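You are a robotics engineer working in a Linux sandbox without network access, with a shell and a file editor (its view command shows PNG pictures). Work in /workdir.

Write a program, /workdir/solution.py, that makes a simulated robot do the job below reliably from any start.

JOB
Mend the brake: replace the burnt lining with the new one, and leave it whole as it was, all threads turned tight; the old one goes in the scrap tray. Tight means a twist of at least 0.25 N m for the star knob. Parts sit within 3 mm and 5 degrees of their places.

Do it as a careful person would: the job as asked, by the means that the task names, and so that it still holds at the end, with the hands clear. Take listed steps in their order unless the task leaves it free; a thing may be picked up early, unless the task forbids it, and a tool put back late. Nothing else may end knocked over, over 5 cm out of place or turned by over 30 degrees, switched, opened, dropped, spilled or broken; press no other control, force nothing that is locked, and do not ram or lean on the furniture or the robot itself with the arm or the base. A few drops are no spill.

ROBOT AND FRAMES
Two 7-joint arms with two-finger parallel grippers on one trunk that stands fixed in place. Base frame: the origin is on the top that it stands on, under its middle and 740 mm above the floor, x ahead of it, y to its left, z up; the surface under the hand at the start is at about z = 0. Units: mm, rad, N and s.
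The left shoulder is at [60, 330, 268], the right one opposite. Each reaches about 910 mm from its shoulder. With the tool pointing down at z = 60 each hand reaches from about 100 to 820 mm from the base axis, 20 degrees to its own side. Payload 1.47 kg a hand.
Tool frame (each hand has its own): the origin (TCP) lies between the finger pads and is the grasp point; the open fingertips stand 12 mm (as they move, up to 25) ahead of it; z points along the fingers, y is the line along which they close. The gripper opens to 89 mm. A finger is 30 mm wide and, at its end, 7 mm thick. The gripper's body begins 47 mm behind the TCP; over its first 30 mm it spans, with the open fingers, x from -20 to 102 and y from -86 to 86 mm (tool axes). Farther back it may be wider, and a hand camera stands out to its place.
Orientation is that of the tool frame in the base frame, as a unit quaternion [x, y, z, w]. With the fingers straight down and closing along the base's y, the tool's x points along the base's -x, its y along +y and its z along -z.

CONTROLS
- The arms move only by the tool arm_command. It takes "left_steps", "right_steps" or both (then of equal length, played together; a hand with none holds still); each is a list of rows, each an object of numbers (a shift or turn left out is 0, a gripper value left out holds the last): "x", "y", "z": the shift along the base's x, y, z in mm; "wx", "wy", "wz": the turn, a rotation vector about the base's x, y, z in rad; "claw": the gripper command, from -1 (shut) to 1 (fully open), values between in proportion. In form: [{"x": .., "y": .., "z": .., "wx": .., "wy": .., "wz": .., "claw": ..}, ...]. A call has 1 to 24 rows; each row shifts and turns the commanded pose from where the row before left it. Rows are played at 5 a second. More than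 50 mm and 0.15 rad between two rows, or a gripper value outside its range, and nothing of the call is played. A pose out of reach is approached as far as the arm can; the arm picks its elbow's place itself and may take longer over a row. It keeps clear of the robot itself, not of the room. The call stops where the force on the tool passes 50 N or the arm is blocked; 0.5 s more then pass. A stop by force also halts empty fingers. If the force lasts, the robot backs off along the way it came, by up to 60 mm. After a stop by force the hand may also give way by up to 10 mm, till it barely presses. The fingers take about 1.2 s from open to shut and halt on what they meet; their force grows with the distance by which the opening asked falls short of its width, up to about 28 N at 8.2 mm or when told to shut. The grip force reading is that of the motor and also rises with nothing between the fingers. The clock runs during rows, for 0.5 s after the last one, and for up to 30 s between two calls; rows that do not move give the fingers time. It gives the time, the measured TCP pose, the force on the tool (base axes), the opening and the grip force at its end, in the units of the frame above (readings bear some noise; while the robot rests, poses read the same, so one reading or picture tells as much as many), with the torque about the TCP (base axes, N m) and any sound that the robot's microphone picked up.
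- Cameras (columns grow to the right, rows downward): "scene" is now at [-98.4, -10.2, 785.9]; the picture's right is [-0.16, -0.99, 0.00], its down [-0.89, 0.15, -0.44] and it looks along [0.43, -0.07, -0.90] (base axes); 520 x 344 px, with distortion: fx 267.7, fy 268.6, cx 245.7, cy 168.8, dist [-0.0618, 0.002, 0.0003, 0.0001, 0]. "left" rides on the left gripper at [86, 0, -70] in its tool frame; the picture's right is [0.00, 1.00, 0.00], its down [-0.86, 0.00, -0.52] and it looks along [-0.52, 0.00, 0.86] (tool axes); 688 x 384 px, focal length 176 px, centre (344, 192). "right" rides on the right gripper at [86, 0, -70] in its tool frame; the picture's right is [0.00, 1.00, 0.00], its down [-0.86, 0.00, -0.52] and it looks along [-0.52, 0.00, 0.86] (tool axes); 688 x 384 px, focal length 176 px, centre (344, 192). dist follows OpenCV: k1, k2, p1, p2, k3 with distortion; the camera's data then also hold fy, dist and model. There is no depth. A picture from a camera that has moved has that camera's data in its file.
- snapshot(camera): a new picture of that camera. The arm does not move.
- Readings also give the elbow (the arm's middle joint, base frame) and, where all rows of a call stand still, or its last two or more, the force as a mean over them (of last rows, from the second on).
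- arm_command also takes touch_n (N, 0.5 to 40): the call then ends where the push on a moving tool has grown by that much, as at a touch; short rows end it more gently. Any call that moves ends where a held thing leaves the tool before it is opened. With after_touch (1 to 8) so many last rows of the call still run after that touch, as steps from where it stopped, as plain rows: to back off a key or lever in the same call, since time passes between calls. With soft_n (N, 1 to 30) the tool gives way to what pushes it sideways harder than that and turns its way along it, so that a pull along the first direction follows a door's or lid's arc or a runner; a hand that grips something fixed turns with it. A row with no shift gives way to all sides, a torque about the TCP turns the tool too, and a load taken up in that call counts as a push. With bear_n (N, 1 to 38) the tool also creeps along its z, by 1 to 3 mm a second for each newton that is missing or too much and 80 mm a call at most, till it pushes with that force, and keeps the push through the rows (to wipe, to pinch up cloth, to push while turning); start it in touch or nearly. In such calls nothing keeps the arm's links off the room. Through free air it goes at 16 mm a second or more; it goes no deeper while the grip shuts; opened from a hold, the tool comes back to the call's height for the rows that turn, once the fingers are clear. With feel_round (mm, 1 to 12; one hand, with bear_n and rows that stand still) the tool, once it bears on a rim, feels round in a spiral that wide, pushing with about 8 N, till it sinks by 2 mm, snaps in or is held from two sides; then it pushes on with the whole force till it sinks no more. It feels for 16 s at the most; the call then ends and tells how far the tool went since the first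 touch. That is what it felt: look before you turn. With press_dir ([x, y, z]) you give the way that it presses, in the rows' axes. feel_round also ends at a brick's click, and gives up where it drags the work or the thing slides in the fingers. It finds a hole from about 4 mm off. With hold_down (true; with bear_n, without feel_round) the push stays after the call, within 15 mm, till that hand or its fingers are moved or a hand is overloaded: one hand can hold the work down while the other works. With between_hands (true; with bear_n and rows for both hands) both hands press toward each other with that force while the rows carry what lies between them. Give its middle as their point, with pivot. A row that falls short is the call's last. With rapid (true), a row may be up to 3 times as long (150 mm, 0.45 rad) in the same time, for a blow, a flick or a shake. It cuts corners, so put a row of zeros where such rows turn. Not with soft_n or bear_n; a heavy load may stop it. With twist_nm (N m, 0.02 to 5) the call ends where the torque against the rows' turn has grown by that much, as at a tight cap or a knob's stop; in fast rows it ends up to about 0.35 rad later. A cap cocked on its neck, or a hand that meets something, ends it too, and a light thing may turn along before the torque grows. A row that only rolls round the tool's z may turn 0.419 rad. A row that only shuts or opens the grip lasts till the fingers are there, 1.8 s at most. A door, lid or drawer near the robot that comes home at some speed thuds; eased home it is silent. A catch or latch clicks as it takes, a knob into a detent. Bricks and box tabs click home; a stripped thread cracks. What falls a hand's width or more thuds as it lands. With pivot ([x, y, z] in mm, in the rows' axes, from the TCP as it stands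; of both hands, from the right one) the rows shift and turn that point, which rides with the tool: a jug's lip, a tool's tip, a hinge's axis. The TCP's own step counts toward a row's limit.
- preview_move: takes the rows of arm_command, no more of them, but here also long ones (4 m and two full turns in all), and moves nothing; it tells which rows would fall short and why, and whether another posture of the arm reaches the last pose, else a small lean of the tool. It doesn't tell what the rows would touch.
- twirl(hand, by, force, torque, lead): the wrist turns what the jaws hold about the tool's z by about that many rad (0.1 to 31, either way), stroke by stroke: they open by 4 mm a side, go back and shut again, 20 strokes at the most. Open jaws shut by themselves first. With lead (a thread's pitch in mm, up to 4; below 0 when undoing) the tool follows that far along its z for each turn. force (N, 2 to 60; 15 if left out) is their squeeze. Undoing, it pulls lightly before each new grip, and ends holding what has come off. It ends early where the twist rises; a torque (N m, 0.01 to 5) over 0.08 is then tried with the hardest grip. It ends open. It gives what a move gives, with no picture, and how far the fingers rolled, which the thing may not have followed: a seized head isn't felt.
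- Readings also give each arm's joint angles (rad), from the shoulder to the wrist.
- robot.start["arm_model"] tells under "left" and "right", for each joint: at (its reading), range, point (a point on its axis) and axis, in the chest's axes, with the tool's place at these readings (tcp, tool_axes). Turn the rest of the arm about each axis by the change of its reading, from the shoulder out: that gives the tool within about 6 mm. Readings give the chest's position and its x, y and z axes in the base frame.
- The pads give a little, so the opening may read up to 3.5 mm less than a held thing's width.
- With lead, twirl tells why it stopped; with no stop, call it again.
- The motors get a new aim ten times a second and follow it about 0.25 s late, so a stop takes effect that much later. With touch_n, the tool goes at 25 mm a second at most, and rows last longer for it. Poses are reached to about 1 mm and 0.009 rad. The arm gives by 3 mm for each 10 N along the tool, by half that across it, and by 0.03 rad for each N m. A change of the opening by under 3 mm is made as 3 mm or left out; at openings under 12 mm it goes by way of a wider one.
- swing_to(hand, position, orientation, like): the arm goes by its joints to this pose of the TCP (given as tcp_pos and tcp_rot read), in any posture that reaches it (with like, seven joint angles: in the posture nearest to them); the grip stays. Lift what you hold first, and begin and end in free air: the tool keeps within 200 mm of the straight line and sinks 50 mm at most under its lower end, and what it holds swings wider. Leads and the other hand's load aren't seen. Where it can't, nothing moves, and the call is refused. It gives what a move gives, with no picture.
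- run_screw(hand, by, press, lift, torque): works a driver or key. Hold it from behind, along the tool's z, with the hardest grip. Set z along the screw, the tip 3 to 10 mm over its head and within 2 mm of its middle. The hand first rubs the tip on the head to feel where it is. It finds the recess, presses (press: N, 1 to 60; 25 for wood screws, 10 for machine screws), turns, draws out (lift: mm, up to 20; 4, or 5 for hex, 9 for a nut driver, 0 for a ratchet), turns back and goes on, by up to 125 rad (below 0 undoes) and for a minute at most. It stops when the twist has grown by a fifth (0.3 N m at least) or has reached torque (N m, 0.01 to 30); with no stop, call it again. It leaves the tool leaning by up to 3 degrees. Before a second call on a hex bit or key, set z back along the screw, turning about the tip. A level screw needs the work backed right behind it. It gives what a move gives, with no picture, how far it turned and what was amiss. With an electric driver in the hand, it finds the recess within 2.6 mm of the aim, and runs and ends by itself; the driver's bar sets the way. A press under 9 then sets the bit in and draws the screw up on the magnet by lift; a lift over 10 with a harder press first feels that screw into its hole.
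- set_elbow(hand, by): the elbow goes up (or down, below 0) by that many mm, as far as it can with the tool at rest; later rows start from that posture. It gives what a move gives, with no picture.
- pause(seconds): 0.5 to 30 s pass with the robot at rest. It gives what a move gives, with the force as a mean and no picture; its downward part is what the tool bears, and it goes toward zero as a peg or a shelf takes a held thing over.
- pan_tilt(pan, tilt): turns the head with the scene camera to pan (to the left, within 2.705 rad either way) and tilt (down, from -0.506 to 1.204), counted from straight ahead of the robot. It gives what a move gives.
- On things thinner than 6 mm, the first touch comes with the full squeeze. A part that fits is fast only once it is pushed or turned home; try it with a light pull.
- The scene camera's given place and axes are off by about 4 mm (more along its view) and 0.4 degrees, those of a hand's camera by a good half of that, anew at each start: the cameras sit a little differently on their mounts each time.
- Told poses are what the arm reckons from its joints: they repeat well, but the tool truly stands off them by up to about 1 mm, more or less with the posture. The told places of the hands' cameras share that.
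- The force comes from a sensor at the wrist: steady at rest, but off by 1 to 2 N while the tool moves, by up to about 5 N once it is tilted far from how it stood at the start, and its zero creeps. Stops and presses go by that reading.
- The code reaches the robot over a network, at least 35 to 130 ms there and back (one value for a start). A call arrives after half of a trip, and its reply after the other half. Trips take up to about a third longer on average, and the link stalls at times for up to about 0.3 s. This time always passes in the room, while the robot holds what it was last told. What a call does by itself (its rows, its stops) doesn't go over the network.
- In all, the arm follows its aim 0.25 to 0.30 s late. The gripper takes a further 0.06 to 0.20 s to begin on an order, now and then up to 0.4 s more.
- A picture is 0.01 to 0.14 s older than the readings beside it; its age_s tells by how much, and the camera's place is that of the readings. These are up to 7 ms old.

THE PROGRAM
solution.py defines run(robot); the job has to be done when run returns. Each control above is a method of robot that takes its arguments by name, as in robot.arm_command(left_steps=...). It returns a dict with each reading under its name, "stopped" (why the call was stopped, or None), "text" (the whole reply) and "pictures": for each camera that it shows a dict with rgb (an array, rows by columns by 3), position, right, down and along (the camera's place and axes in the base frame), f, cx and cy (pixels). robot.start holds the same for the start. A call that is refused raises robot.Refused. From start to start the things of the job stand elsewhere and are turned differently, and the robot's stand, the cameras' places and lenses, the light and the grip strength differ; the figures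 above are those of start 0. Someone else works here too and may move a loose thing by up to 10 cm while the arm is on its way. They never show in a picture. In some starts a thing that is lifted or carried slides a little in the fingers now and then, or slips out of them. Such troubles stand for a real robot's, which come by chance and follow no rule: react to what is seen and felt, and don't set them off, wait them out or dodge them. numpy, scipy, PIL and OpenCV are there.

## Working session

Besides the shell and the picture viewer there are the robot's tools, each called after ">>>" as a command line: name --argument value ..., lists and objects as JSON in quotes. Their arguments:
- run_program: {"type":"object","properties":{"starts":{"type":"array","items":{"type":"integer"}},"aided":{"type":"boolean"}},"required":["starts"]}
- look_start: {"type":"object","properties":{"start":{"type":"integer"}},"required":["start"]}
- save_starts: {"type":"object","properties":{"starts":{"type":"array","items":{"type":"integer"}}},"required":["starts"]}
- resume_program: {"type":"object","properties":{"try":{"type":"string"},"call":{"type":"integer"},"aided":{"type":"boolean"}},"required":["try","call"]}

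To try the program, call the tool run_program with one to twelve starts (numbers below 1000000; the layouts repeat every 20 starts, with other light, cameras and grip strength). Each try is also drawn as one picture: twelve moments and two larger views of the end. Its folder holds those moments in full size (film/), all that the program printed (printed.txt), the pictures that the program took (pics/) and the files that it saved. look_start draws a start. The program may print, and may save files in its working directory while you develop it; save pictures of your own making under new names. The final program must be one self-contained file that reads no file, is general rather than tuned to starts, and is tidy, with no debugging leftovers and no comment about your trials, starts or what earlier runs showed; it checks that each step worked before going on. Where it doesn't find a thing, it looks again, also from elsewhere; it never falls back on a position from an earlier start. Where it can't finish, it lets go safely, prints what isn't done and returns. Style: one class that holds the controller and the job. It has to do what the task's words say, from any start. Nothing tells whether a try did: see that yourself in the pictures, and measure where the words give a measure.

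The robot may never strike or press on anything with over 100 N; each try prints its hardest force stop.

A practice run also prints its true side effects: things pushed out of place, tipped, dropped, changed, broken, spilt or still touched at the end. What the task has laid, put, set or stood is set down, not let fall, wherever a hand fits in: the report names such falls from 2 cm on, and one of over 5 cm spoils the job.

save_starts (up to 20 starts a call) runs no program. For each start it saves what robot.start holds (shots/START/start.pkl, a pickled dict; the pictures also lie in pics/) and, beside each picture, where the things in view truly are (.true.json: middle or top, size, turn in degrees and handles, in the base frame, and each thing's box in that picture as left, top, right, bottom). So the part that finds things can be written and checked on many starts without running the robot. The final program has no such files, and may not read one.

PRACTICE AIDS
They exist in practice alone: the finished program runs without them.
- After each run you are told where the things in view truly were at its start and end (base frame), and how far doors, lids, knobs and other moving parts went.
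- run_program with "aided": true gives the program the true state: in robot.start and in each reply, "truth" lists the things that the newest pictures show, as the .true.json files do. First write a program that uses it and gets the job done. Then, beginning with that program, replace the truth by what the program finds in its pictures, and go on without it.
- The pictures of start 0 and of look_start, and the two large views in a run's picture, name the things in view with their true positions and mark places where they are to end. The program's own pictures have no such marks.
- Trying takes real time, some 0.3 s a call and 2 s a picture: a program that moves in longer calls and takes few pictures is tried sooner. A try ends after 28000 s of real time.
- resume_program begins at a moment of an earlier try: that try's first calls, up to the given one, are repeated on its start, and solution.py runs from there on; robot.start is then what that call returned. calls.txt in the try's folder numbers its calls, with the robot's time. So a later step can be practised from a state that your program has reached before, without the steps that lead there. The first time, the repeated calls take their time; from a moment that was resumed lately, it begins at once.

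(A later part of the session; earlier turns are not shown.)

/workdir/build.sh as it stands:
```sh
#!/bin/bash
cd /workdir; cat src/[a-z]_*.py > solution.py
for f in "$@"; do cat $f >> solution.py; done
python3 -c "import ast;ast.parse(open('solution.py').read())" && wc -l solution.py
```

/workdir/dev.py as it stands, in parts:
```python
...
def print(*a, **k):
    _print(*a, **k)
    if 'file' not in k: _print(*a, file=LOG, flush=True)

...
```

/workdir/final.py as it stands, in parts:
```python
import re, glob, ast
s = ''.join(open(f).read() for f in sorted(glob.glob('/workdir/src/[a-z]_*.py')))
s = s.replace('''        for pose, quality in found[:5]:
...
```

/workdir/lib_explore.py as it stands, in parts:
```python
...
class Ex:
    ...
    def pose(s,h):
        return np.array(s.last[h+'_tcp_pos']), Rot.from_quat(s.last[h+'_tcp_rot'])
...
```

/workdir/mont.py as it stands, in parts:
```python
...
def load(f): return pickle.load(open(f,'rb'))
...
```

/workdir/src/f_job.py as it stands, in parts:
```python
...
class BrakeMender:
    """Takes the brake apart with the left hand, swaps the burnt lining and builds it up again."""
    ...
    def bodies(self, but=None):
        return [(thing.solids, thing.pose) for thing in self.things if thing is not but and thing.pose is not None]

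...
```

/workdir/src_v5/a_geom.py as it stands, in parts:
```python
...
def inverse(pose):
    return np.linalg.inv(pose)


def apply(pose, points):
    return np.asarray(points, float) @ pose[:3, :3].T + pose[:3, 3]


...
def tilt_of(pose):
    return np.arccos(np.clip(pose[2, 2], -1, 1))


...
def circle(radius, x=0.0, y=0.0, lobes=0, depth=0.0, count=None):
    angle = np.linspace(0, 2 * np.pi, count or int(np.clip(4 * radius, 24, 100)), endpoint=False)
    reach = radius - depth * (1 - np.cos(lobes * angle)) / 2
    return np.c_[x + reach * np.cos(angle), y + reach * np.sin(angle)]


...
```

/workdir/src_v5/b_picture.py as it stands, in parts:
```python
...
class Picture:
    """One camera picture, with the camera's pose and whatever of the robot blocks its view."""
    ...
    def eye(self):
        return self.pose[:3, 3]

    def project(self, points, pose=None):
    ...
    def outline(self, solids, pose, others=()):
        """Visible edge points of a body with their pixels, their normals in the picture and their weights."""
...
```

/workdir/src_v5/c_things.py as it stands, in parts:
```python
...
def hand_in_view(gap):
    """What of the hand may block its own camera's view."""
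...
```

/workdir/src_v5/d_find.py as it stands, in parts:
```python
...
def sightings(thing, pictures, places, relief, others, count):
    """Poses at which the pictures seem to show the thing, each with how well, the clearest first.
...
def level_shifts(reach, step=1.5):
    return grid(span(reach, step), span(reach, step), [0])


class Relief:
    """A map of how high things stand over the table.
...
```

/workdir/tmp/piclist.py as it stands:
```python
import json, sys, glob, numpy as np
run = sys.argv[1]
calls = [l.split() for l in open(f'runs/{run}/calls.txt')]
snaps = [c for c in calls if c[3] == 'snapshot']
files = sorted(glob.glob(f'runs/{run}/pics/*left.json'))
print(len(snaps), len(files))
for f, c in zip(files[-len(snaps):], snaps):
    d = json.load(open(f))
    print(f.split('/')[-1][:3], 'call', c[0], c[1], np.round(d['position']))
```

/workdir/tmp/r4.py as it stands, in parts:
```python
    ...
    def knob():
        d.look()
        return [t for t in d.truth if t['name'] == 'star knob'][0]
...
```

>>> run_program --starts '[200,201,202,203,204,205,206,207,208,209]'

```text
start 200: the program ran to its end; ended at 650 s after 384 calls; force stops 0; side effects: none; picture: runs/067_start200/film.png
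truly, at the start (base frame, mm): lining middle [195.0, 112.0, 6.0], turned 125.0 degrees; brake disc middle [310.0, 100.0, 58.0], turned -90.0 degrees; lining middle [322.0, 100.0, 69.0], turned -90.0 degrees; spring plate middle [310.0, 100.0, 91.0], turned -90.0 degrees; star knob middle [310.0, 100.0, 119.0], turned -90.0 degrees; burnt lining middle [322.0, 100.0, 46.0], turned -90.0 degrees; scrap top [358.0, -197.0, 4.0], turned -107.0 degrees; brake leaflet middle [572.0, 149.0, 133.0], turned -103.0 degrees; scrap tray middle [358.0, -197.0, 13.0], turned -107.0 degrees
truly, at the end (base frame, mm): lining middle [321.0, 100.0, 46.0], turned -90.0 degrees; brake disc middle [310.0, 100.0, 57.0], turned 0.0 degrees; lining middle [321.0, 100.0, 69.0], turned -90.0 degrees; spring plate middle [310.0, 99.0, 91.0], turned -90.0 degrees; star knob middle [310.0, 100.0, 119.0], turned -25.0 degrees; burnt lining middle [359.0, -198.0, 10.0], turned -107.0 degrees; scrap top [358.0, -197.0, 4.0], turned -107.0 degrees; brake leaflet middle [572.0, 149.0, 133.0], turned -103.0 degrees
Trying again: the brake disc is not where it was.
The brake is mended.

start 201: the program ran to its end; ended at 917 s after 423 calls; force stops 0; side effects: none; picture: runs/067_start201/film.png
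truly, at the start (base frame, mm): lining middle [279.0, 207.0, 6.0], turned 61.0 degrees; brake disc middle [310.0, 50.0, 58.0], turned -90.0 degrees; lining middle [322.0, 50.0, 69.0], turned -90.0 degrees; spring plate middle [310.0, 50.0, 91.0], turned -90.0 degrees; star knob middle [310.0, 50.0, 119.0], turned -90.0 degrees; burnt lining middle [322.0, 50.0, 46.0], turned -90.0 degrees; scrap top [454.0, -218.0, 4.0], turned -73.0 degrees; scrap tray middle [454.0, -218.0, 13.0], turned -73.0 degrees; brake leaflet middle [642.0, 112.0, 133.0], turned -104.0 degrees
truly, at the end (base frame, mm): lining middle [279.0, 207.0, 6.0], turned 61.0 degrees; brake disc middle [310.0, 50.0, 58.0], turned -90.0 degrees; lining middle [321.0, 50.0, 70.0], turned -90.0 degrees; spring plate middle [310.0, 50.0, 91.0], turned -90.0 degrees; star knob middle [303.0, -79.0, 12.0], turned -174.0 degrees; burnt lining middle [322.0, 50.0, 46.0], turned -90.0 degrees; scrap top [454.0, -218.0, 4.0], turned -73.0 degrees; scrap tray middle [454.0, -218.0, 13.0], turned -73.0 degrees
Trying again: the star knob slipped out of the fingers.
Trying again: the star knob slipped out of the fingers.
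Trying again: the star knob slipped out of the fingers.
Trying again: the star knob is not where it was put.
Trying again: there is no room for the hand at the star knob.
Trying again: the star knob is not where it was.
Trying again: the star knob slipped out of the fingers.
Trying again: the star knob is not where it was put.
Giving up: the star knob could not be put in its place. Not done: take off the star knob; take off the spring plate; take off the upper lining; take off the brake disc; put the burnt lining in the scrap tray; put on the new lining; put on the brake disc; put on the upper lining; put on the spring plate; screw the star knob on tight.

start 202: the program ran to its end; ended at 643 s after 364 calls; force stops 0; side effects: none; picture: runs/067_start202/film.png
truly, at the start (base frame, mm): lining middle [125.0, 180.0, 6.0], turned -51.0 degrees; brake disc middle [260.0, 150.0, 58.0], turned -90.0 degrees; lining middle [272.0, 150.0, 69.0], turned -90.0 degrees; spring plate middle [260.0, 150.0, 91.0], turned -90.0 degrees; star knob middle [260.0, 150.0, 119.0], turned -90.0 degrees; burnt lining middle [272.0, 150.0, 46.0], turned -90.0 degrees; scrap top [187.0, 0.0, 4.0], turned -121.0 degrees; brake leaflet middle [522.0, 94.0, 133.0], turned -91.0 degrees; scrap tray middle [187.0, 0.0, 13.0], turned -121.0 degrees
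truly, at the end (base frame, mm): lining middle [271.0, 150.0, 46.0], turned -90.0 degrees; brake disc middle [260.0, 150.0, 57.0], turned -1.0 degrees; lining middle [271.0, 150.0, 69.0], turned -90.0 degrees; spring plate middle [260.0, 149.0, 91.0], turned -59.0 degrees; star knob middle [260.0, 150.0, 119.0], turned -35.0 degrees; burnt lining middle [187.0, -2.0, 10.0], turned 149.0 degrees; scrap top [187.0, 0.0, 4.0], turned -121.0 degrees; brake leaflet middle [522.0, 94.0, 133.0], turned -91.0 degrees; scrap tray middle [187.0, 0.0, 13.0], turned -121.0 degrees
The brake is mended.

start 203: the program ran to its end; ended at 647 s after 370 calls; force stops 0; side effects: none; picture: runs/067_start203/film.png
truly, at the start (base frame, mm): lining middle [212.0, 223.0, 6.0], turned -65.0 degrees; brake disc middle [260.0, 100.0, 58.0], turned -90.0 degrees; lining middle [272.0, 100.0, 69.0], turned -90.0 degrees; spring plate middle [260.0, 100.0, 91.0], turned -90.0 degrees; star knob middle [260.0, 100.0, 119.0], turned -90.0 degrees; burnt lining middle [272.0, 100.0, 46.0], turned -90.0 degrees; scrap top [214.0, -81.0, 4.0], turned -78.0 degrees; brake leaflet middle [545.0, -25.0, 133.0], turned -79.0 degrees; scrap tray middle [214.0, -81.0, 13.0], turned -78.0 degrees
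truly, at the end (base frame, mm): lining middle [270.0, 100.0, 46.0], turned -90.0 degrees; brake disc middle [260.0, 100.0, 57.0], turned -90.0 degrees; lining middle [272.0, 100.0, 69.0], turned -90.0 degrees; spring plate middle [260.0, 99.0, 91.0], turned -5.0 degrees; star knob middle [260.0, 100.0, 119.0], turned 58.0 degrees; burnt lining middle [214.0, -83.0, 10.0], turned -168.0 degrees; scrap top [214.0, -81.0, 4.0], turned -78.0 degrees; scrap tray middle [214.0, -81.0, 13.0], turned -78.0 degrees; brake leaflet middle [545.0, -25.0, 133.0], turned -79.0 degrees
The brake is mended.

start 204: the program ran to its end; ended at 673 s after 389 calls; force stops 0; side effects: none; picture: runs/067_start204/film.png
truly, at the start (base frame, mm): lining middle [229.0, 134.0, 6.0], turned -50.0 degrees; brake disc middle [310.0, 50.0, 58.0], turned -90.0 degrees; lining middle [322.0, 50.0, 69.0], turned -90.0 degrees; spring plate middle [310.0, 50.0, 91.0], turned -90.0 degrees; star knob middle [310.0, 50.0, 119.0], turned -90.0 degrees; burnt lining middle [322.0, 50.0, 46.0], turned -90.0 degrees; scrap top [268.0, -128.0, 4.0], turned -121.0 degrees; brake leaflet middle [593.0, 32.0, 133.0], turned -101.0 degrees; scrap tray middle [268.0, -128.0, 13.0], turned -121.0 degrees
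truly, at the end (base frame, mm): lining middle [321.0, 50.0, 46.0], turned -90.0 degrees; brake disc middle [310.0, 50.0, 57.0], turned -90.0 degrees; lining middle [321.0, 49.0, 69.0], turned -90.0 degrees; spring plate middle [310.0, 49.0, 91.0], turned -139.0 degrees; star knob middle [310.0, 50.0, 119.0], turned 75.0 degrees; burnt lining middle [268.0, -129.0, 10.0], turned -121.0 degrees; scrap top [268.0, -128.0, 4.0], turned -121.0 degrees; brake leaflet middle [593.0, 32.0, 133.0], turned -101.0 degrees; scrap tray middle [268.0, -128.0, 13.0], turned -121.0 degrees
Trying again: the spring plate is not where it was.
The brake is mended.

start 205: the program ran to its end; ended at 672 s after 403 calls; force stops 0; side effects: none; picture: runs/067_start205/film.png
truly, at the start (base frame, mm): lining middle [181.0, 319.0, 6.0], turned -133.0 degrees; brake disc middle [310.0, 100.0, 58.0], turned -90.0 degrees; lining middle [322.0, 100.0, 69.0], turned -90.0 degrees; spring plate middle [310.0, 100.0, 91.0], turned -90.0 degrees; star knob middle [310.0, 100.0, 119.0], turned -90.0 degrees; burnt lining middle [322.0, 100.0, 46.0], turned -90.0 degrees; scrap top [230.0, -153.0, 4.0], turned -104.0 degrees; brake leaflet middle [645.0, 89.0, 133.0], turned -79.0 degrees; scrap tray middle [230.0, -153.0, 13.0], turned -104.0 degrees
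truly, at the end (base frame, mm): lining middle [321.0, 100.0, 46.0], turned -90.0 degrees; brake disc middle [310.0, 100.0, 57.0], turned 0.0 degrees; lining middle [322.0, 99.0, 69.0], turned -90.0 degrees; spring plate middle [310.0, 100.0, 91.0], turned -100.0 degrees; star knob middle [310.0, 100.0, 119.0], turned 73.0 degrees; burnt lining middle [230.0, -152.0, 10.0], turned 166.0 degrees; scrap top [230.0, -153.0, 4.0], turned -104.0 degrees; brake leaflet middle [645.0, 89.0, 133.0], turned -79.0 degrees; scrap tray middle [230.0, -153.0, 13.0], turned -104.0 degrees
Trying again: the spring plate slipped out of the fingers.
The brake is mended.

start 206: the program ran to its end; ended at 583 s after 346 calls; force stops 0; side effects: none; picture: runs/067_start206/film.png
truly, at the start (base frame, mm): lining middle [406.0, 141.0, 6.0], turned -40.0 degrees; brake disc middle [260.0, 0.0, 58.0], turned -90.0 degrees; lining middle [272.0, 0.0, 69.0], turned -90.0 degrees; spring plate middle [260.0, 0.0, 91.0], turned -90.0 degrees; star knob middle [260.0, 0.0, 119.0], turned -90.0 degrees; burnt lining middle [272.0, 0.0, 46.0], turned -90.0 degrees; scrap top [227.0, -278.0, 4.0], turned -80.0 degrees; brake leaflet middle [616.0, -17.0, 133.0], turned -89.0 degrees; scrap tray middle [227.0, -278.0, 13.0], turned -80.0 degrees
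truly, at the end (base frame, mm): lining middle [271.0, 0.0, 46.0], turned -89.0 degrees; brake disc middle [260.0, 0.0, 57.0], turned 1.0 degrees; lining middle [271.0, 0.0, 69.0], turned -89.0 degrees; spring plate middle [260.0, -1.0, 91.0], turned -90.0 degrees; star knob middle [260.0, 0.0, 119.0], turned 81.0 degrees; burnt lining middle [227.0, -279.0, 10.0], turned -80.0 degrees; scrap top [227.0, -278.0, 4.0], turned -80.0 degrees; brake leaflet middle [616.0, -17.0, 133.0], turned -89.0 degrees; scrap tray middle [227.0, -278.0, 13.0], turned -80.0 degrees
The brake is mended.

start 207: the program ran to its end; ended at 635 s after 369 calls; force stops 0; side effects: none; picture: runs/067_start207/film.png
truly, at the start (base frame, mm): lining middle [283.0, 294.0, 6.0], turned -123.0 degrees; brake disc middle [310.0, 50.0, 58.0], turned -90.0 degrees; lining middle [322.0, 50.0, 69.0], turned -90.0 degrees; spring plate middle [310.0, 50.0, 91.0], turned -90.0 degrees; star knob middle [310.0, 50.0, 119.0], turned -90.0 degrees; burnt lining middle [322.0, 50.0, 46.0], turned -90.0 degrees; scrap top [301.0, -167.0, 4.0], turned -109.0 degrees; brake leaflet middle [560.0, 54.0, 133.0], turned -98.0 degrees; scrap tray middle [301.0, -167.0, 13.0], turned -109.0 degrees
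truly, at the end (base frame, mm): lining middle [321.0, 50.0, 46.0], turned -89.0 degrees; brake disc middle [310.0, 50.0, 57.0], turned -179.0 degrees; lining middle [321.0, 50.0, 69.0], turned -90.0 degrees; spring plate middle [310.0, 49.0, 91.0], turned -105.0 degrees; star knob middle [310.0, 50.0, 119.0], turned 73.0 degrees; burnt lining middle [301.0, -167.0, 10.0], turned 161.0 degrees; scrap top [301.0, -167.0, 4.0], turned -109.0 degrees; brake leaflet middle [560.0, 54.0, 133.0], turned -98.0 degrees; scrap tray middle [301.0, -167.0, 13.0], turned -109.0 degrees
Trying again: the spring plate is not where it was.
The brake is mended.

start 208: the program ran to its end; ended at 629 s after 373 calls; force stops 0; side effects: none; picture: runs/067_start208/film.png
truly, at the start (base frame, mm): lining middle [413.0, 184.0, 6.0], turned -37.0 degrees; brake disc middle [310.0, 50.0, 58.0], turned -90.0 degrees; lining middle [322.0, 50.0, 69.0], turned -90.0 degrees; spring plate middle [310.0, 50.0, 91.0], turned -90.0 degrees; star knob middle [310.0, 50.0, 119.0], turned -90.0 degrees; burnt lining middle [322.0, 50.0, 46.0], turned -90.0 degrees; scrap top [203.0, -200.0, 4.0], turned -129.0 degrees; brake leaflet middle [580.0, 82.0, 133.0], turned -90.0 degrees
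truly, at the end (base frame, mm): lining middle [321.0, 50.0, 46.0], turned -90.0 degrees; brake disc middle [310.0, 50.0, 57.0], turned 0.0 degrees; lining middle [322.0, 50.0, 69.0], turned -91.0 degrees; spring plate middle [310.0, 50.0, 91.0], turned -92.0 degrees; star knob middle [310.0, 50.0, 119.0], turned -91.0 degrees; burnt lining middle [203.0, -201.0, 10.0], turned -152.0 degrees; scrap top [203.0, -200.0, 4.0], turned -129.0 degrees; brake leaflet middle [580.0, 82.0, 133.0], turned -90.0 degrees; scrap tray middle [203.0, -200.0, 13.0], turned -129.0 degrees
Trying again: the upper lining slipped out of the fingers.
The brake is mended.

start 209: the program ran to its end; ended at 604 s after 343 calls; force stops 0; side effects: none; picture: runs/067_start209/film.png
truly, at the start (base frame, mm): lining middle [307.0, 268.0, 6.0], turned 83.0 degrees; brake disc middle [310.0, 100.0, 58.0], turned -90.0 degrees; lining middle [322.0, 100.0, 69.0], turned -90.0 degrees; spring plate middle [310.0, 100.0, 91.0], turned -90.0 degrees; star knob middle [310.0, 100.0, 119.0], turned -90.0 degrees; burnt lining middle [322.0, 100.0, 46.0], turned -90.0 degrees; scrap top [226.0, -163.0, 4.0], turned -123.0 degrees; brake leaflet middle [556.0, 127.0, 133.0], turned -92.0 degrees; scrap tray middle [226.0, -163.0, 13.0], turned -123.0 degrees
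truly, at the end (base frame, mm): lining middle [321.0, 100.0, 46.0], turned -90.0 degrees; brake disc middle [310.0, 100.0, 57.0], turned -91.0 degrees; lining middle [322.0, 101.0, 69.0], turned -90.0 degrees; spring plate middle [311.0, 99.0, 91.0], turned -64.0 degrees; star knob middle [310.0, 100.0, 119.0], turned 62.0 degrees; burnt lining middle [227.0, -164.0, 10.0], turned 169.0 degrees; scrap top [226.0, -163.0, 4.0], turned -123.0 degrees; brake leaflet middle [556.0, 127.0, 133.0], turned -92.0 degrees; scrap tray middle [226.0, -163.0, 13.0], turned -123.0 degrees
The brake is mended.
```

```bash
cd /workdir && python3 tmp/piclist.py 067_start201 | sed -n 13,200p | sed 's/  */ /g; s/\. / /g; s/\.\]/]/; s/call //' | tr '\n' ';'; ls runs/067_start201/pics | grep -v "left\.\(png\|json\)" | head; cat mont.py | head -30
```

```text
049 39 89.0 [374 230 248];055 44 101.9 [226 48 260];127 104 207.5 [395 -92 248];131 107 211.7 [ 280 -160 248];135 110 236.9 [ 230 -102 248];138 113 241.1 [348 -36 248];142 116 249.5 [ 215 -102 149];154 127 266.5 [ 231 -113 248];157 130 270.7 [348 -48 247];160 133 273.8 [374 110 248];164 136 277.8 [369 -12 248];167 139 281.8 [246 -4 248];171 142 312.0 [ 246 -112 248];174 145 316.2 [361 -44 248];177 148 325.5 [ 258 -144 98];187 157 340.3 [ 245 -115 248];191 160 344.5 [362 -48 247];194 163 347.5 [374 110 248];197 166 351.5 [369 -12 248];200 169 355.5 [246 -4 248];204 172 387.4 [104 -44 248];207 175 391.6 [232 -6 248];210 178 398.8 [206 -2 98];219 186 413.6 [300 -65 184];225 192 420.7 [298 -72 190];229 196 427.4 [391 -88 248];234 200 438.8 [362 -6 248];237 203 443.1 [250 -79 248];240 206 447.8 [277 -68 248];243 209 451.9 [385 14 248];246 212 457.3 [ 303 -147 248];251 216 460.9 [ 252 -155 248];255 220 463.2 [ 320 -165 248];262 227 476.3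 [ 275 -235 248];266 231 478.8 [ 244 -137 248];270 235 484.3 [302 -97 375];275 239 492.1 [414 166 374];278 242 512.5 [417 70 248];282 245 516.6 [322 -24 248];285 248 521.1 [478 102 248];288 251 525.3 [526 226 248];293 256 538.3 [322 -24 247];296 259 542.5 [416 72 248];300 262 546.0 [373 111 247];303 265 550.0 [368 -12 248];306 268 554.0 [246 -4 248];310 271 579.4 [221 -28 249];313 274 583.6 [332 47 247];316 277 587.9 [415 71 248];319 280 592.1 [320 -24 248];322 283 594.2 [284 9 247];325 286 598.4 [379 103 248];330 290 608.7 [293 60 374];333 293 611.3 [ 333 -130 374];336 296 614.9 [349 239 374];340 299 647.7 [321 -25 249];343 302 651.9 [416 70 248];346 305 655.6 [416 70 248];349 308 659.7 [321 -25 248];352 311 664.2 [ 288 -179 248];355 314 668.4 [ 404 -110 248];358 317 675.0 [ 391 -169 134];363 321 680.2 [ 405 -107 248];366 324 684.4 [ 289 -177 248];369 327 707.6 [321 -25 248];372 330 711.8 [416 70 248];376 333 716.6 [ 316 -157 248];379 336 720.8 [ 191 -204 248];382 339 726.9 [293 61 374];385 342 729.5 [ 332 -130 375];388 345 733.1 [349 239 374];392 348 766.7 [320 -25 249];395 351 770.9 [416 70 249];398 354 774.8 [416 70 249];401 357 779.0 [321 -25 249];404 360 784.1 [ 113 -191 249];407 363 788.3 [ 243 -160 248];410 366 792.5 [399 -96 249];413 369 796.7 [ 285 -166 248];417 372 803.6 [ 370 -163 159];428 383 818.4 [ 402 -105 248];431 386 822.9 [ 286 -175 248];434 389 845.0 [ 272 -164 248];438 392 849.2 [387 -97 248];441 395 856.6 [ 347 -141 188];449 403 870.0 [ 409 -134 99];455 409 876.9 [ 409 -133 105];459 413 882.0 [397 -94 248];462 416 886.2 [ 282 -164 248];466 419 907.8 [ 274 -158 248];469 422 912.0 [390 -89 248];000_right.json
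000_right.png
000_scene.json
000_scene.png
import pickle,sys,numpy as np,cv2
def load(f): return pickle.load(open(f,'rb'))
def mont(ims,cols,out,scale=1):
    h=max(i.shape[0] for i in ims); w=max(i.shape[1] for i in ims)
    ims=[np.pad(i,((0,h-i.shape[0]),(0,w-i.shape[1]),(0,0))) for i in ims]
    while len(ims)%cols: ims.append(np.zeros_like(ims[0]))
    m=np.vstack([np.hstack(ims[i:i+cols]) for i in range(0,len(ims),cols)])
    if scale!=1: m=cv2.resize(m,None,fx=scale,fy=scale,interpolation=cv2.INTER_CUBIC)
    cv2.imwrite(out,m[:,:,::-1])
```

View /workdir/runs/067_start201/film.png

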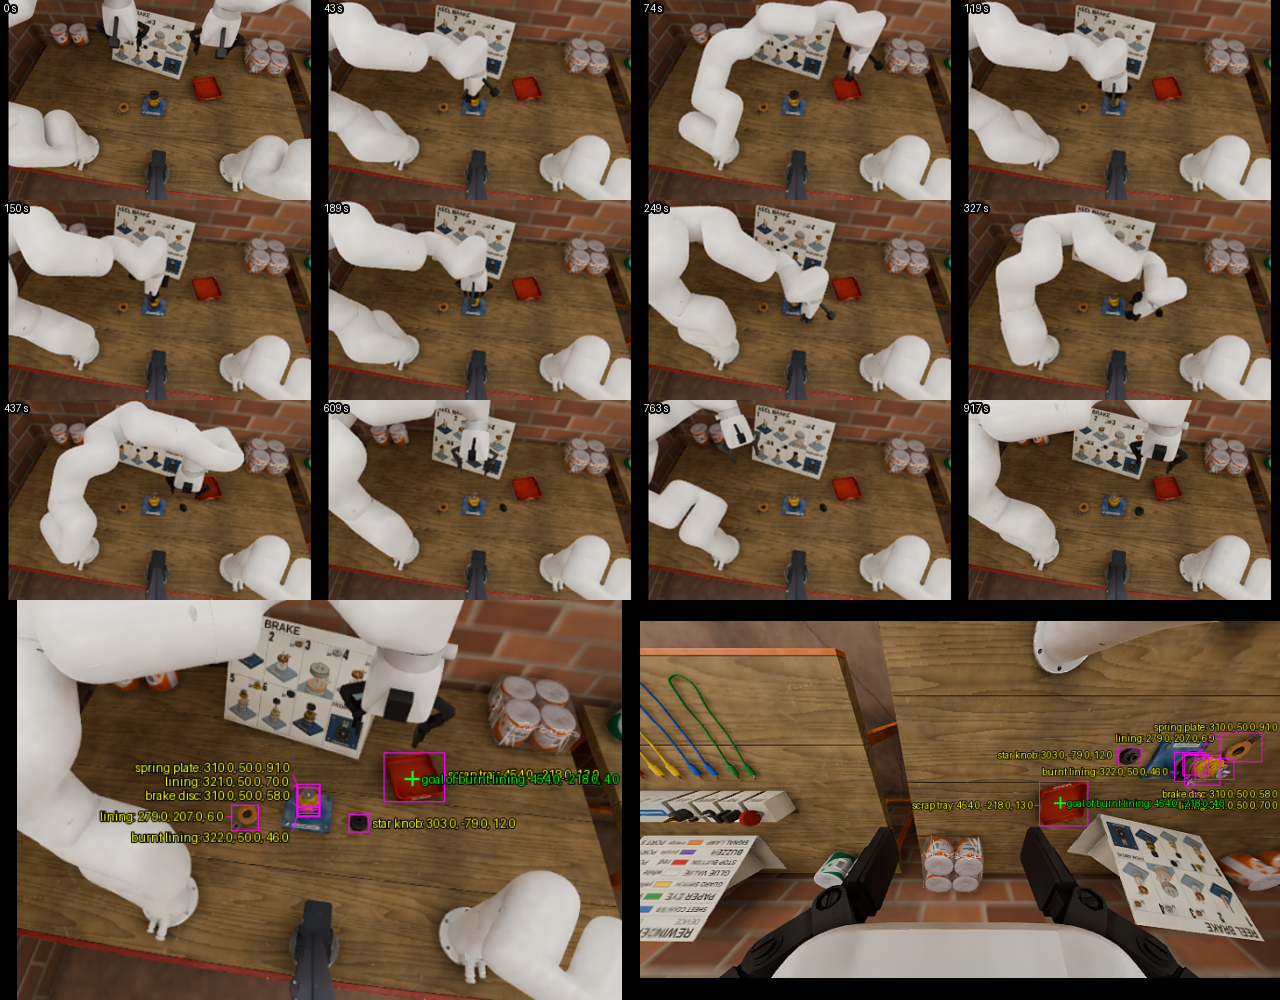

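```bash
cd /workdir && cat > tmp/crops.py <<'E'
import sys, json, numpy as np, cv2
sys.path.insert(0, '.')
run, out = sys.argv[1], sys.argv[2]
ims = []
for spec in sys.argv[3:]:
    n, x, y = spec.split(',')
    d = json.load(open(f'runs/{run}/pics/{n}_left.json')); im = cv2.imread(f'runs/{run}/pics/{n}_left.png')
    R = np.c_[d['right'], d['down'], d['along']]
    p = (np.array([float(x), float(y), 10]) - d['position']) @ R
    u, v = p[:2] / p[2] * d['f'] + [d['cx'], d['cy']]
    half = int(75 / p[2] * d['f'])
    c = cv2.getRectSubPix(im, (2 * half, 2 * half), (float(u), float(v)))
    c = cv2.resize(c, (200, 200), interpolation=cv2.INTER_CUBIC)
    cv2.putText(c, n, (3, 15), 0, 0.5, (0, 255, 255))
    ims.append(c)
while len(ims) % 6: ims.append(np.zeros_like(ims[0]))
cv2.imwrite(out, np.vstack([np.hstack(ims[i:i + 6]) for i in range(0, len(ims), 6)]))
E
python3 tmp/crops.py 067_start201 tmp/c201.png 127,280,-80 138,280,-80 142,280,-80 157,280,-80 174,280,-80 177,280,-80 191,200,-50 207,160,0 210,160,0 219,300,-60 225,300,-60 229,300,-70 237,300,-70 251,300,-70 296,300,-70 355,300,-70 358,300,-70 363,300,-70 413,300,-70 417,300,-70 438,300,-70 441,300,-70 455,300,-70 469,300,-70
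```

```text
(no output)
```

View /workdir/tmp/c201.png

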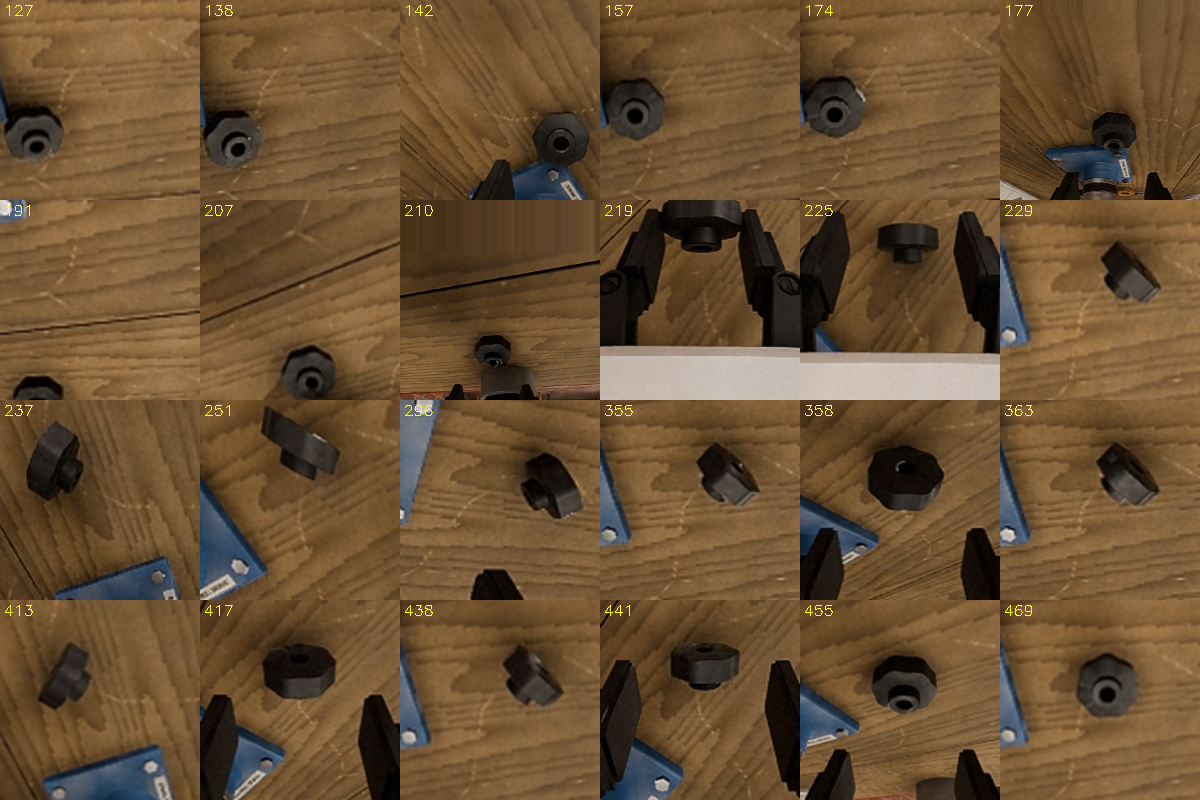

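```bash
cd /workdir && cat tmp/mkresume.py; cat dev2.py; ./build.sh dev.py
```

```text
import sys,pickle,numpy as np,base64,zlib
run,i,body=sys.argv[1],int(sys.argv[2]),sys.argv[3]
d=pickle.load(open(f'/workdir/runs/{run}/p{i:03d}.pkl','rb'))
cl=np.load(f'/workdir/runs/{run}/clutter.npy')>0
L=lambda a: None if a is None else np.round(a,5).tolist()
print(f'''

def run(robot):
    import base64, zlib
    d = Dev(robot)
    d.mount = np.array({L(d['mount'])})
    d.burnt = d.stack[0]; d.burnt.name, d.burnt.colour, d.new.seat = "burnt lining", BLACK, 40
    poses = {({n:L(T) for n,T in d['poses'].items()})}
    for t in d.things:
        t.pose = None if poses[t.name] is None else np.array(poses[t.name])
    c = np.frombuffer(zlib.decompress(base64.b64decode({base64.b64encode(zlib.compress(cl.astype(np.uint8).tobytes()))!r})), np.uint8).reshape(Relief.SHAPE)
    d.berths = ndimage.distance_transform_edt(1 - c, 2) - ndimage.distance_transform_edt(c, 2)
    part = d.{body}; d.width = part.width
    try:
        d.recover(part)
        if not d.is_parked(part): d.bring(part, d.park, d.is_parked)
        print('parked', part.pose[:3, 3])
    except Exception:
        print(traceback.format_exc()[-400:])
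''')


# ---- drop harness
def run(robot):
    d = Dev(robot); t0 = time.process_time()
    rng = np.random.default_rng(int(abs(robot.start['left_tcp_pos'][0] * 1000 + robot.start['pictures']['left']['rgb'].sum())) % 10000)
    try:
        d.get_ready()
        spring = d.stack[3]
        for part in (d.knob, spring):
            d.bring(part, d.park, d.is_parked)
        for k in range(NDROPS):
            part = (d.knob, spring)[k % 2]
            try:
                d.take(part)
                here = d.tool
                goal = d.brake.pose[:3, 3] + rng.normal(0, 15, 3) * [1, 1, 0]
                target = moved(here, np.r_[goal[:2] - here[:2, 3], 178 - here[2, 3]])
                if PITCHED:
                    target = pointing_down(*here[:2, 3], 130, bearing(here) + np.pi, rng.uniform(*PITCHED))
                    d.travel(target)
                    d.held = None
                    d.play([d.aim], d.width + OPENING)
                else:
                    poses = d.route(target)
                    rows = rows_for(d.aim, poses)
                    at = rng.integers(1, len(rows))
                    rows[at]['claw'] = float(2 * (d.width + 3) / FULL_GAP - 1)
                    d.reading = robot.arm_command(left_steps=rows); d.aim = d.tool
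                d.held = part.pose = None
                d.reading = robot.pause(seconds=1)
                d.look()
                t = [t for t in d.truth if t['name'] == part.name]
                print('DROP', part.name, d.tool[:3, 3], [(x.get('centre'), x.get('tilt')) for x in t])
                d.recover(part)
                print('  found', part.pose[:3, 3], round(np.degrees(tilt_of(part.pose))))
                if not d.is_parked(part):
                    d.bring(part, d.park, d.is_parked)
                    t = [t for t in d.truth if t['name'] == part.name]
                    print('  righted', part.pose[:3, 3], [(x.get('centre'), x.get('tilt')) for x in t])
            except Mishap as m:
                print('MISHAP', m); d.recover(part)
    except Exception:
        print(traceback.format_exc()[-600:])
    np.save('clutter.npy', d.berths < 0)
    print('pictures', Dev.count, 'cpu', round(time.process_time() - t0))
NDROPS = 6
PITCHED = None
1647 solution.py
```

>>> run_program --starts '[201]' --aided true

```text
start 201: the program ran to its end; ended at 659 s after 386 calls; force stops 0; side effects: none; picture: runs/068_start201/film.png
truly, at the start (base frame, mm): lining middle [279.0, 207.0, 6.0], turned 61.0 degrees; brake disc middle [310.0, 50.0, 58.0], turned -90.0 degrees; lining middle [322.0, 50.0, 69.0], turned -90.0 degrees; spring plate middle [310.0, 50.0, 91.0], turned -90.0 degrees; star knob middle [310.0, 50.0, 119.0], turned -90.0 degrees; burnt lining middle [322.0, 50.0, 46.0], turned -90.0 degrees; scrap top [454.0, -218.0, 4.0], turned -73.0 degrees; scrap tray middle [454.0, -218.0, 13.0], turned -73.0 degrees; brake leaflet middle [642.0, 112.0, 133.0], turned -104.0 degrees
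truly, at the end (base frame, mm): lining middle [320.0, 50.0, 46.0], turned -91.0 degrees; brake disc middle [310.0, 50.0, 57.0], turned -180.0 degrees; lining middle [321.0, 50.0, 69.0], turned -90.0 degrees; spring plate middle [310.0, 49.0, 91.0], turned -61.0 degrees; star knob middle [310.0, 50.0, 119.0], turned 83.0 degrees; burnt lining middle [454.0, -218.0, 10.0], turned -163.0 degrees; scrap top [454.0, -218.0, 4.0], turned -73.0 degrees; brake leaflet middle [642.0, 112.0, 133.0], turned -104.0 degrees
Trying again: the upper lining slipped out of the fingers.
The brake is mended.
mount [2.03 3.06 1.59] [ 0.11 -0.15 -0.13] pictures 53 cpu 66
```

```bash
cd /workdir && cat vislib.py | head -60; cat > tmp/off.py <<'E'
import sys, json, pickle, time, numpy as np, cv2, glob
np.set_printoptions(suppress=True, precision=2, linewidth=200)
src = ''.join(open(f).read() for f in sorted(glob.glob('/workdir/src/[a-z]_*.py')))
exec(src)
CAM = np.eye(4); CAM[:3, :3] = Rotation.from_matrix(np.c_[[0, 1, 0], [-0.857, 0, -0.515], [-0.515, 0, 0.857]]).as_matrix(); CAM[:3, 3] = 86, 0, -70
def raw(run, n, mount, gap=89):
    d = json.load(open(f'/workdir/runs/{run}/pics/{n:03d}_left.json')); d['rgb'] = cv2.imread(f'/workdir/runs/{run}/pics/{n:03d}_left.png')[:, :, ::-1]
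    p = Picture(d, mount); p.blockers = [(hand_in_view(gap), p.told @ inverse(CAM))]; p.index = n
    return p
def show(pose): return f"{np.round(apply(pose, [0, 0, 12]), 0)} tilt {np.degrees(tilt_of(pose)):.0f} way {np.degrees(np.arctan2(pose[1, 2], pose[0, 2])):.0f}"
def crop(p, thing, pose, others=(), size=200, half_mm=45):
    c = apply(pose, [0, 0, 12]); u, v = p.project(c); half = half_mm / ((c - p.eye) @ p.pose[:3, 2]) * p.focal[0]
    s = size / (2 * half)
    M = np.array([[s, 0, size / 2 - s * u], [0, s, size / 2 - s * v]])
    im = cv2.warpAffine(np.clip(p.rgb * 1.5, 0, 255).astype(np.uint8)[:, :, ::-1].copy(), M, (size, size), flags=cv2.INTER_CUBIC)
    _, px, _, w = p.outline(thing.solids, pose, others)
    for q, ww in zip(px @ M[:, :2].T + M[:, 2], w): cv2.circle(im, tuple(np.rint(q).astype(int).tolist()), 1 if ww > 0.3 else 0, (0, 255, 0), -1)
    cv2.putText(im, str(p.index), (3, 15), 0, 0.5, (0, 255, 255))
    return im
def sheet(ims, out, cols=6):
    ims = list(ims)
    while len(ims) % cols: ims.append(np.zeros_like(ims[0]))
    cv2.imwrite(out, np.vstack([np.hstack(ims[i:i + cols]) for i in range(0, len(ims), cols)]))
E
cat > tmp/a201.py <<'E'
exec(open('/workdir/tmp/off.py').read())
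st = pickle.load(open('/workdir/runs/068_start201/p014.pkl', 'rb'))
class R: start = dict(left_tcp_pos=[0, 0, 0], left_tcp_rot=[0, 1, 0, 0])
d = BrakeMender(R)
for t in d.things: t.pose = st['poses'].get(t.name, st['poses'].get('burnt lining'))
d.knob.pose = None
ims = []
for ns in (229, 234), (352, 355), (360, 363, 366), (410, 413), (428, 431), (434, 438):
    ns = [n for n in ns if n != 360]
    pics = [raw('067_start201', n, st['mount']) for n in ns]
    t0 = time.time()
    others = d.bodies(d.knob)
    found = sightings(d.knob, pics, np.array([305, -75, 0]) + level_shifts(30, 3), Relief(d.berths, others), others, 1)
    print(ns, round(time.time() - t0), [(show(p), round(q, 2)) for p, q in found[:4]])
    ims += [crop(p, d.knob, found[0][0], others) for p in pics]
sheet(ims, '/workdir/tmp/o.png')
E
python3 tmp/a201.py
```

```text
import glob,pickle
_src=''.join(open(f).read() for f in sorted(glob.glob('/workdir/src/[a-e]_*.py')))
exec(_src)
from mont import mont,load
np.set_printoptions(suppress=True,precision=2,linewidth=160)
def overlay(pic,bodies,scale=5,pad=12,crop=None,others=()):
    px=[pic.outline(s,T,[b for b in bodies if b[0] is not s or b[1] is not T]+list(others)) for s,T in bodies]
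    allp=np.concatenate([p[1] for p in px])
    if crop is None:
        if not len(allp): return np.zeros((10,10,3),np.uint8)
        a=np.maximum(allp.min(0)-pad,0).astype(int); b=(allp.max(0)+pad).astype(int)
    else: a,b=np.array(crop[0]),np.array(crop[1])
    im=np.clip(pic.rgb[a[1]:b[1],a[0]:b[0]]*min(2.0,110/np.median(pic.rgb)),0,255).astype(np.uint8)
    im=cv2.resize(im,None,fx=scale,fy=scale,interpolation=cv2.INTER_CUBIC)
    for p in px:
        for q,w in zip(p[1],p[3]):
            c=((q-a+0.5)*scale-0.5)
            cv2.circle(im,tuple(np.rint(c*16).astype(int)),12,(0,255,0) if w>0.35 else (255,0,255),-1,cv2.LINE_AA,4)
    return im[::-1,::-1]
import os,re
_TRUE={"upper lining": "lining", "new lining": "lining"}
def true_pose(truth, thing, near):
    c = [t for t in truth or [] if t['name'] == _TRUE.get(thing.name, thing.name) and 'centre' in t]
    if not c: return None
    t = min(c, key=lambda t: norm(np.array(t['centre']) - near))
    a = np.radians(t['yaw'] + 90)
    xy = np.array(t['centre'][:2]) - 11.5 * thing.forked * np.array([np.cos(a), np.sin(a)])
    return upright(*xy, np.mean(t['foot_top_z']) - t['size'][2] / 2, a), t['tilt']
def all_things():
    return {t.name:t for t in [brake_base(),scrap_tray(),star_knob(),spring_plate(),brake_disc(),lining("upper lining", 64), lining("burnt lining", 40),lining("new lining", 40)]}
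TH=all_things(); TH["burnt lining"].colour=BLACK
def pic(run,i):
    d=load(f'/workdir/runs/{run}/p{i:03d}.pkl')
    p=Picture(d['pic'],d['mount'],[(hand_in_view(d['gap']),d['tool'])]); p.d=d; p.index=i
    return p
def others_of(p,name): return [(TH[n].solids,T) for n,T in p.d['poses'].items() if n!=name and T is not None]
def crop(p,point,half=60,scale=4,gain=None):
    c=p.project(np.asarray(point,float)).astype(int); a=np.maximum(c-half,0)
    im=np.clip(p.rgb[a[1]:a[1]+2*half,a[0]:a[0]+2*half]*(gain or min(2.0,110/np.median(p.rgb))),0,255).astype(np.uint8)
    return cv2.resize(im,None,fx=scale,fy=scale,interpolation=cv2.INTER_CUBIC)[::-1,::-1],(a,a+2*half)
[229, 234] 2 [('[315. -95.  21.] tilt 70 way -43', np.float64(0.58)), ('[314. -92.  24.] tilt 107 way -56', np.float64(0.55)), ('[317. -96.  18.] tilt 50 way -49', np.float64(0.41)), ('[316. -99.  17.] tilt 166 way -151', np.float64(0.41))]
[352, 355] 2 [('[313. -92.  24.] tilt 108 way -45', np.float64(0.64)), ('[314. -93.  20.] tilt 70 way -45', np.float64(0.42)), ('[310. -87.  17.] tilt 57 way -53', np.float64(0.39)), ('[318. -99.  12.] tilt 0 way -61', np.float64(0.36))]
[363, 366] 2 [('[314. -92.  24.] tilt 106 way -46', np.float64(0.64)), ('[316. -93.  22.] tilt 66 way -59', np.float64(0.53)), ('[319. -98.  18.] tilt 32 way 125', np.float64(0.45)), ('[310. -91.  12.] tilt 180 way -26', np.float64(0.34))]
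[410, 413] 2 [('[314. -92.  22.] tilt 90 way -52', np.float64(0.97)), ('[314. -91.  25.] tilt 106 way -60', np.float64(0.53)), ('[319. -99.  18.] tilt 34 way 122', np.float64(0.48)), ('[318. -98.  17.] tilt 164 way 155', np.float64(0.42))]
[428, 431] 2 [('[310. -94.  24.] tilt 105 way -47', np.float64(0.63)), ('[313. -98.  19.] tilt 52 way -57', np.float64(0.46)), ('[311. -97.  22.] tilt 146 way -64', np.float64(0.43)), ('[ 315. -101.   12.] tilt 0 way -159', np.float64(0.41))]
[434, 438] 2 [('[311. -95.  22.] tilt 89 way -53', np.float64(0.92)), ('[311. -93.  24.] tilt 111 way -59', np.float64(0.57)), ('[ 317. -103.   21.] tilt 156 way 151', np.float64(0.38)), ('[ 314. -101.   14.] tilt 14 way -98', np.float64(0.33))]
```

View /workdir/tmp/o.png

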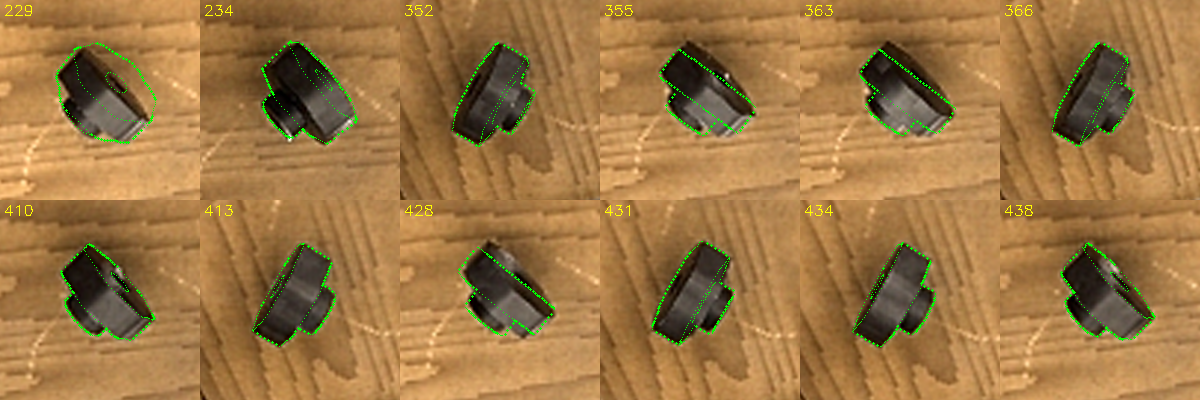

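```bash
cd /workdir && python3 - <<'E'
import cv2, numpy as np
ims = []
for n in 142, 177, 210, 219, 225, 417, 441, 449, 455:
    im = cv2.imread(f'runs/067_start201/pics/{n}_left.png')[130:330, 244:444]
    im = cv2.resize(np.clip(im * 1.7, 0, 255).astype(np.uint8), None, fx=2, fy=2, interpolation=cv2.INTER_CUBIC)[::-1, ::-1].copy()
    cv2.putText(im, str(n), (3, 15), 0, 0.5, (0, 255, 255)); ims.append(im)
cv2.imwrite('tmp/o.png', np.vstack([np.hstack(ims[i:i + 3]) for i in (0, 3, 6)]))
E
awk '(NR>=100 && NR<=125) || (NR>=146 && NR<=156) || (NR>=370 && NR<=410) {printf "%s:%s:%s ", $1, $2, substr($4,1,1)} END {print ""}' runs/067_start201/calls.txt
```

```text
100:202.7:a 101:203.6:a 102:203.6:p 103:207.5:a 104:207.5:s 105:207.6:p 106:211.7:a 107:211.7:s 108:235.0:p 109:236.8:a 110:236.9:s 111:237.0:p 112:241.0:a 113:241.1:s 114:244.4:p 115:249.5:a 116:249.5:s 117:250.6:a 118:253.8:a 119:255.8:a 120:257.0:a 121:259.0:a 122:259.1:p 123:261.7:a 124:263.6:a 125:263.6:p 146:319.6:p 147:325.4:a 148:325.5:s 149:326.5:a 150:329.8:a 151:331.8:a 152:333.2:a 153:335.1:a 154:336.9:a 155:337.0:p 156:340.2:a 370:799.5:p 371:803.5:a 372:803.6:s 373:804.6:a 374:807.8:a 375:809.8:a 376:811.1:a 377:812.8:a 378:813.0:p 379:813.4:a 380:815.0:a 381:815.1:p 382:818.4:a 383:818.4:s 384:818.5:p 385:822.5:a 386:822.9:s 387:843.3:p 388:845.0:a 389:845.0:s 390:845.1:p 391:849.2:a 392:849.2:s 393:852.0:p 394:856.5:a 395:856.6:s 396:857.6:a 397:860.9:a 398:862.9:a 399:864.1:a 400:865.9:a 401:866.1:p 402:869.9:a 403:870.0:s 404:871.2:a 405:872.8:a 406:874.5:a 407:875.8:a 408:876.8:a 409:876.9:s 410:878.5:a 
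```

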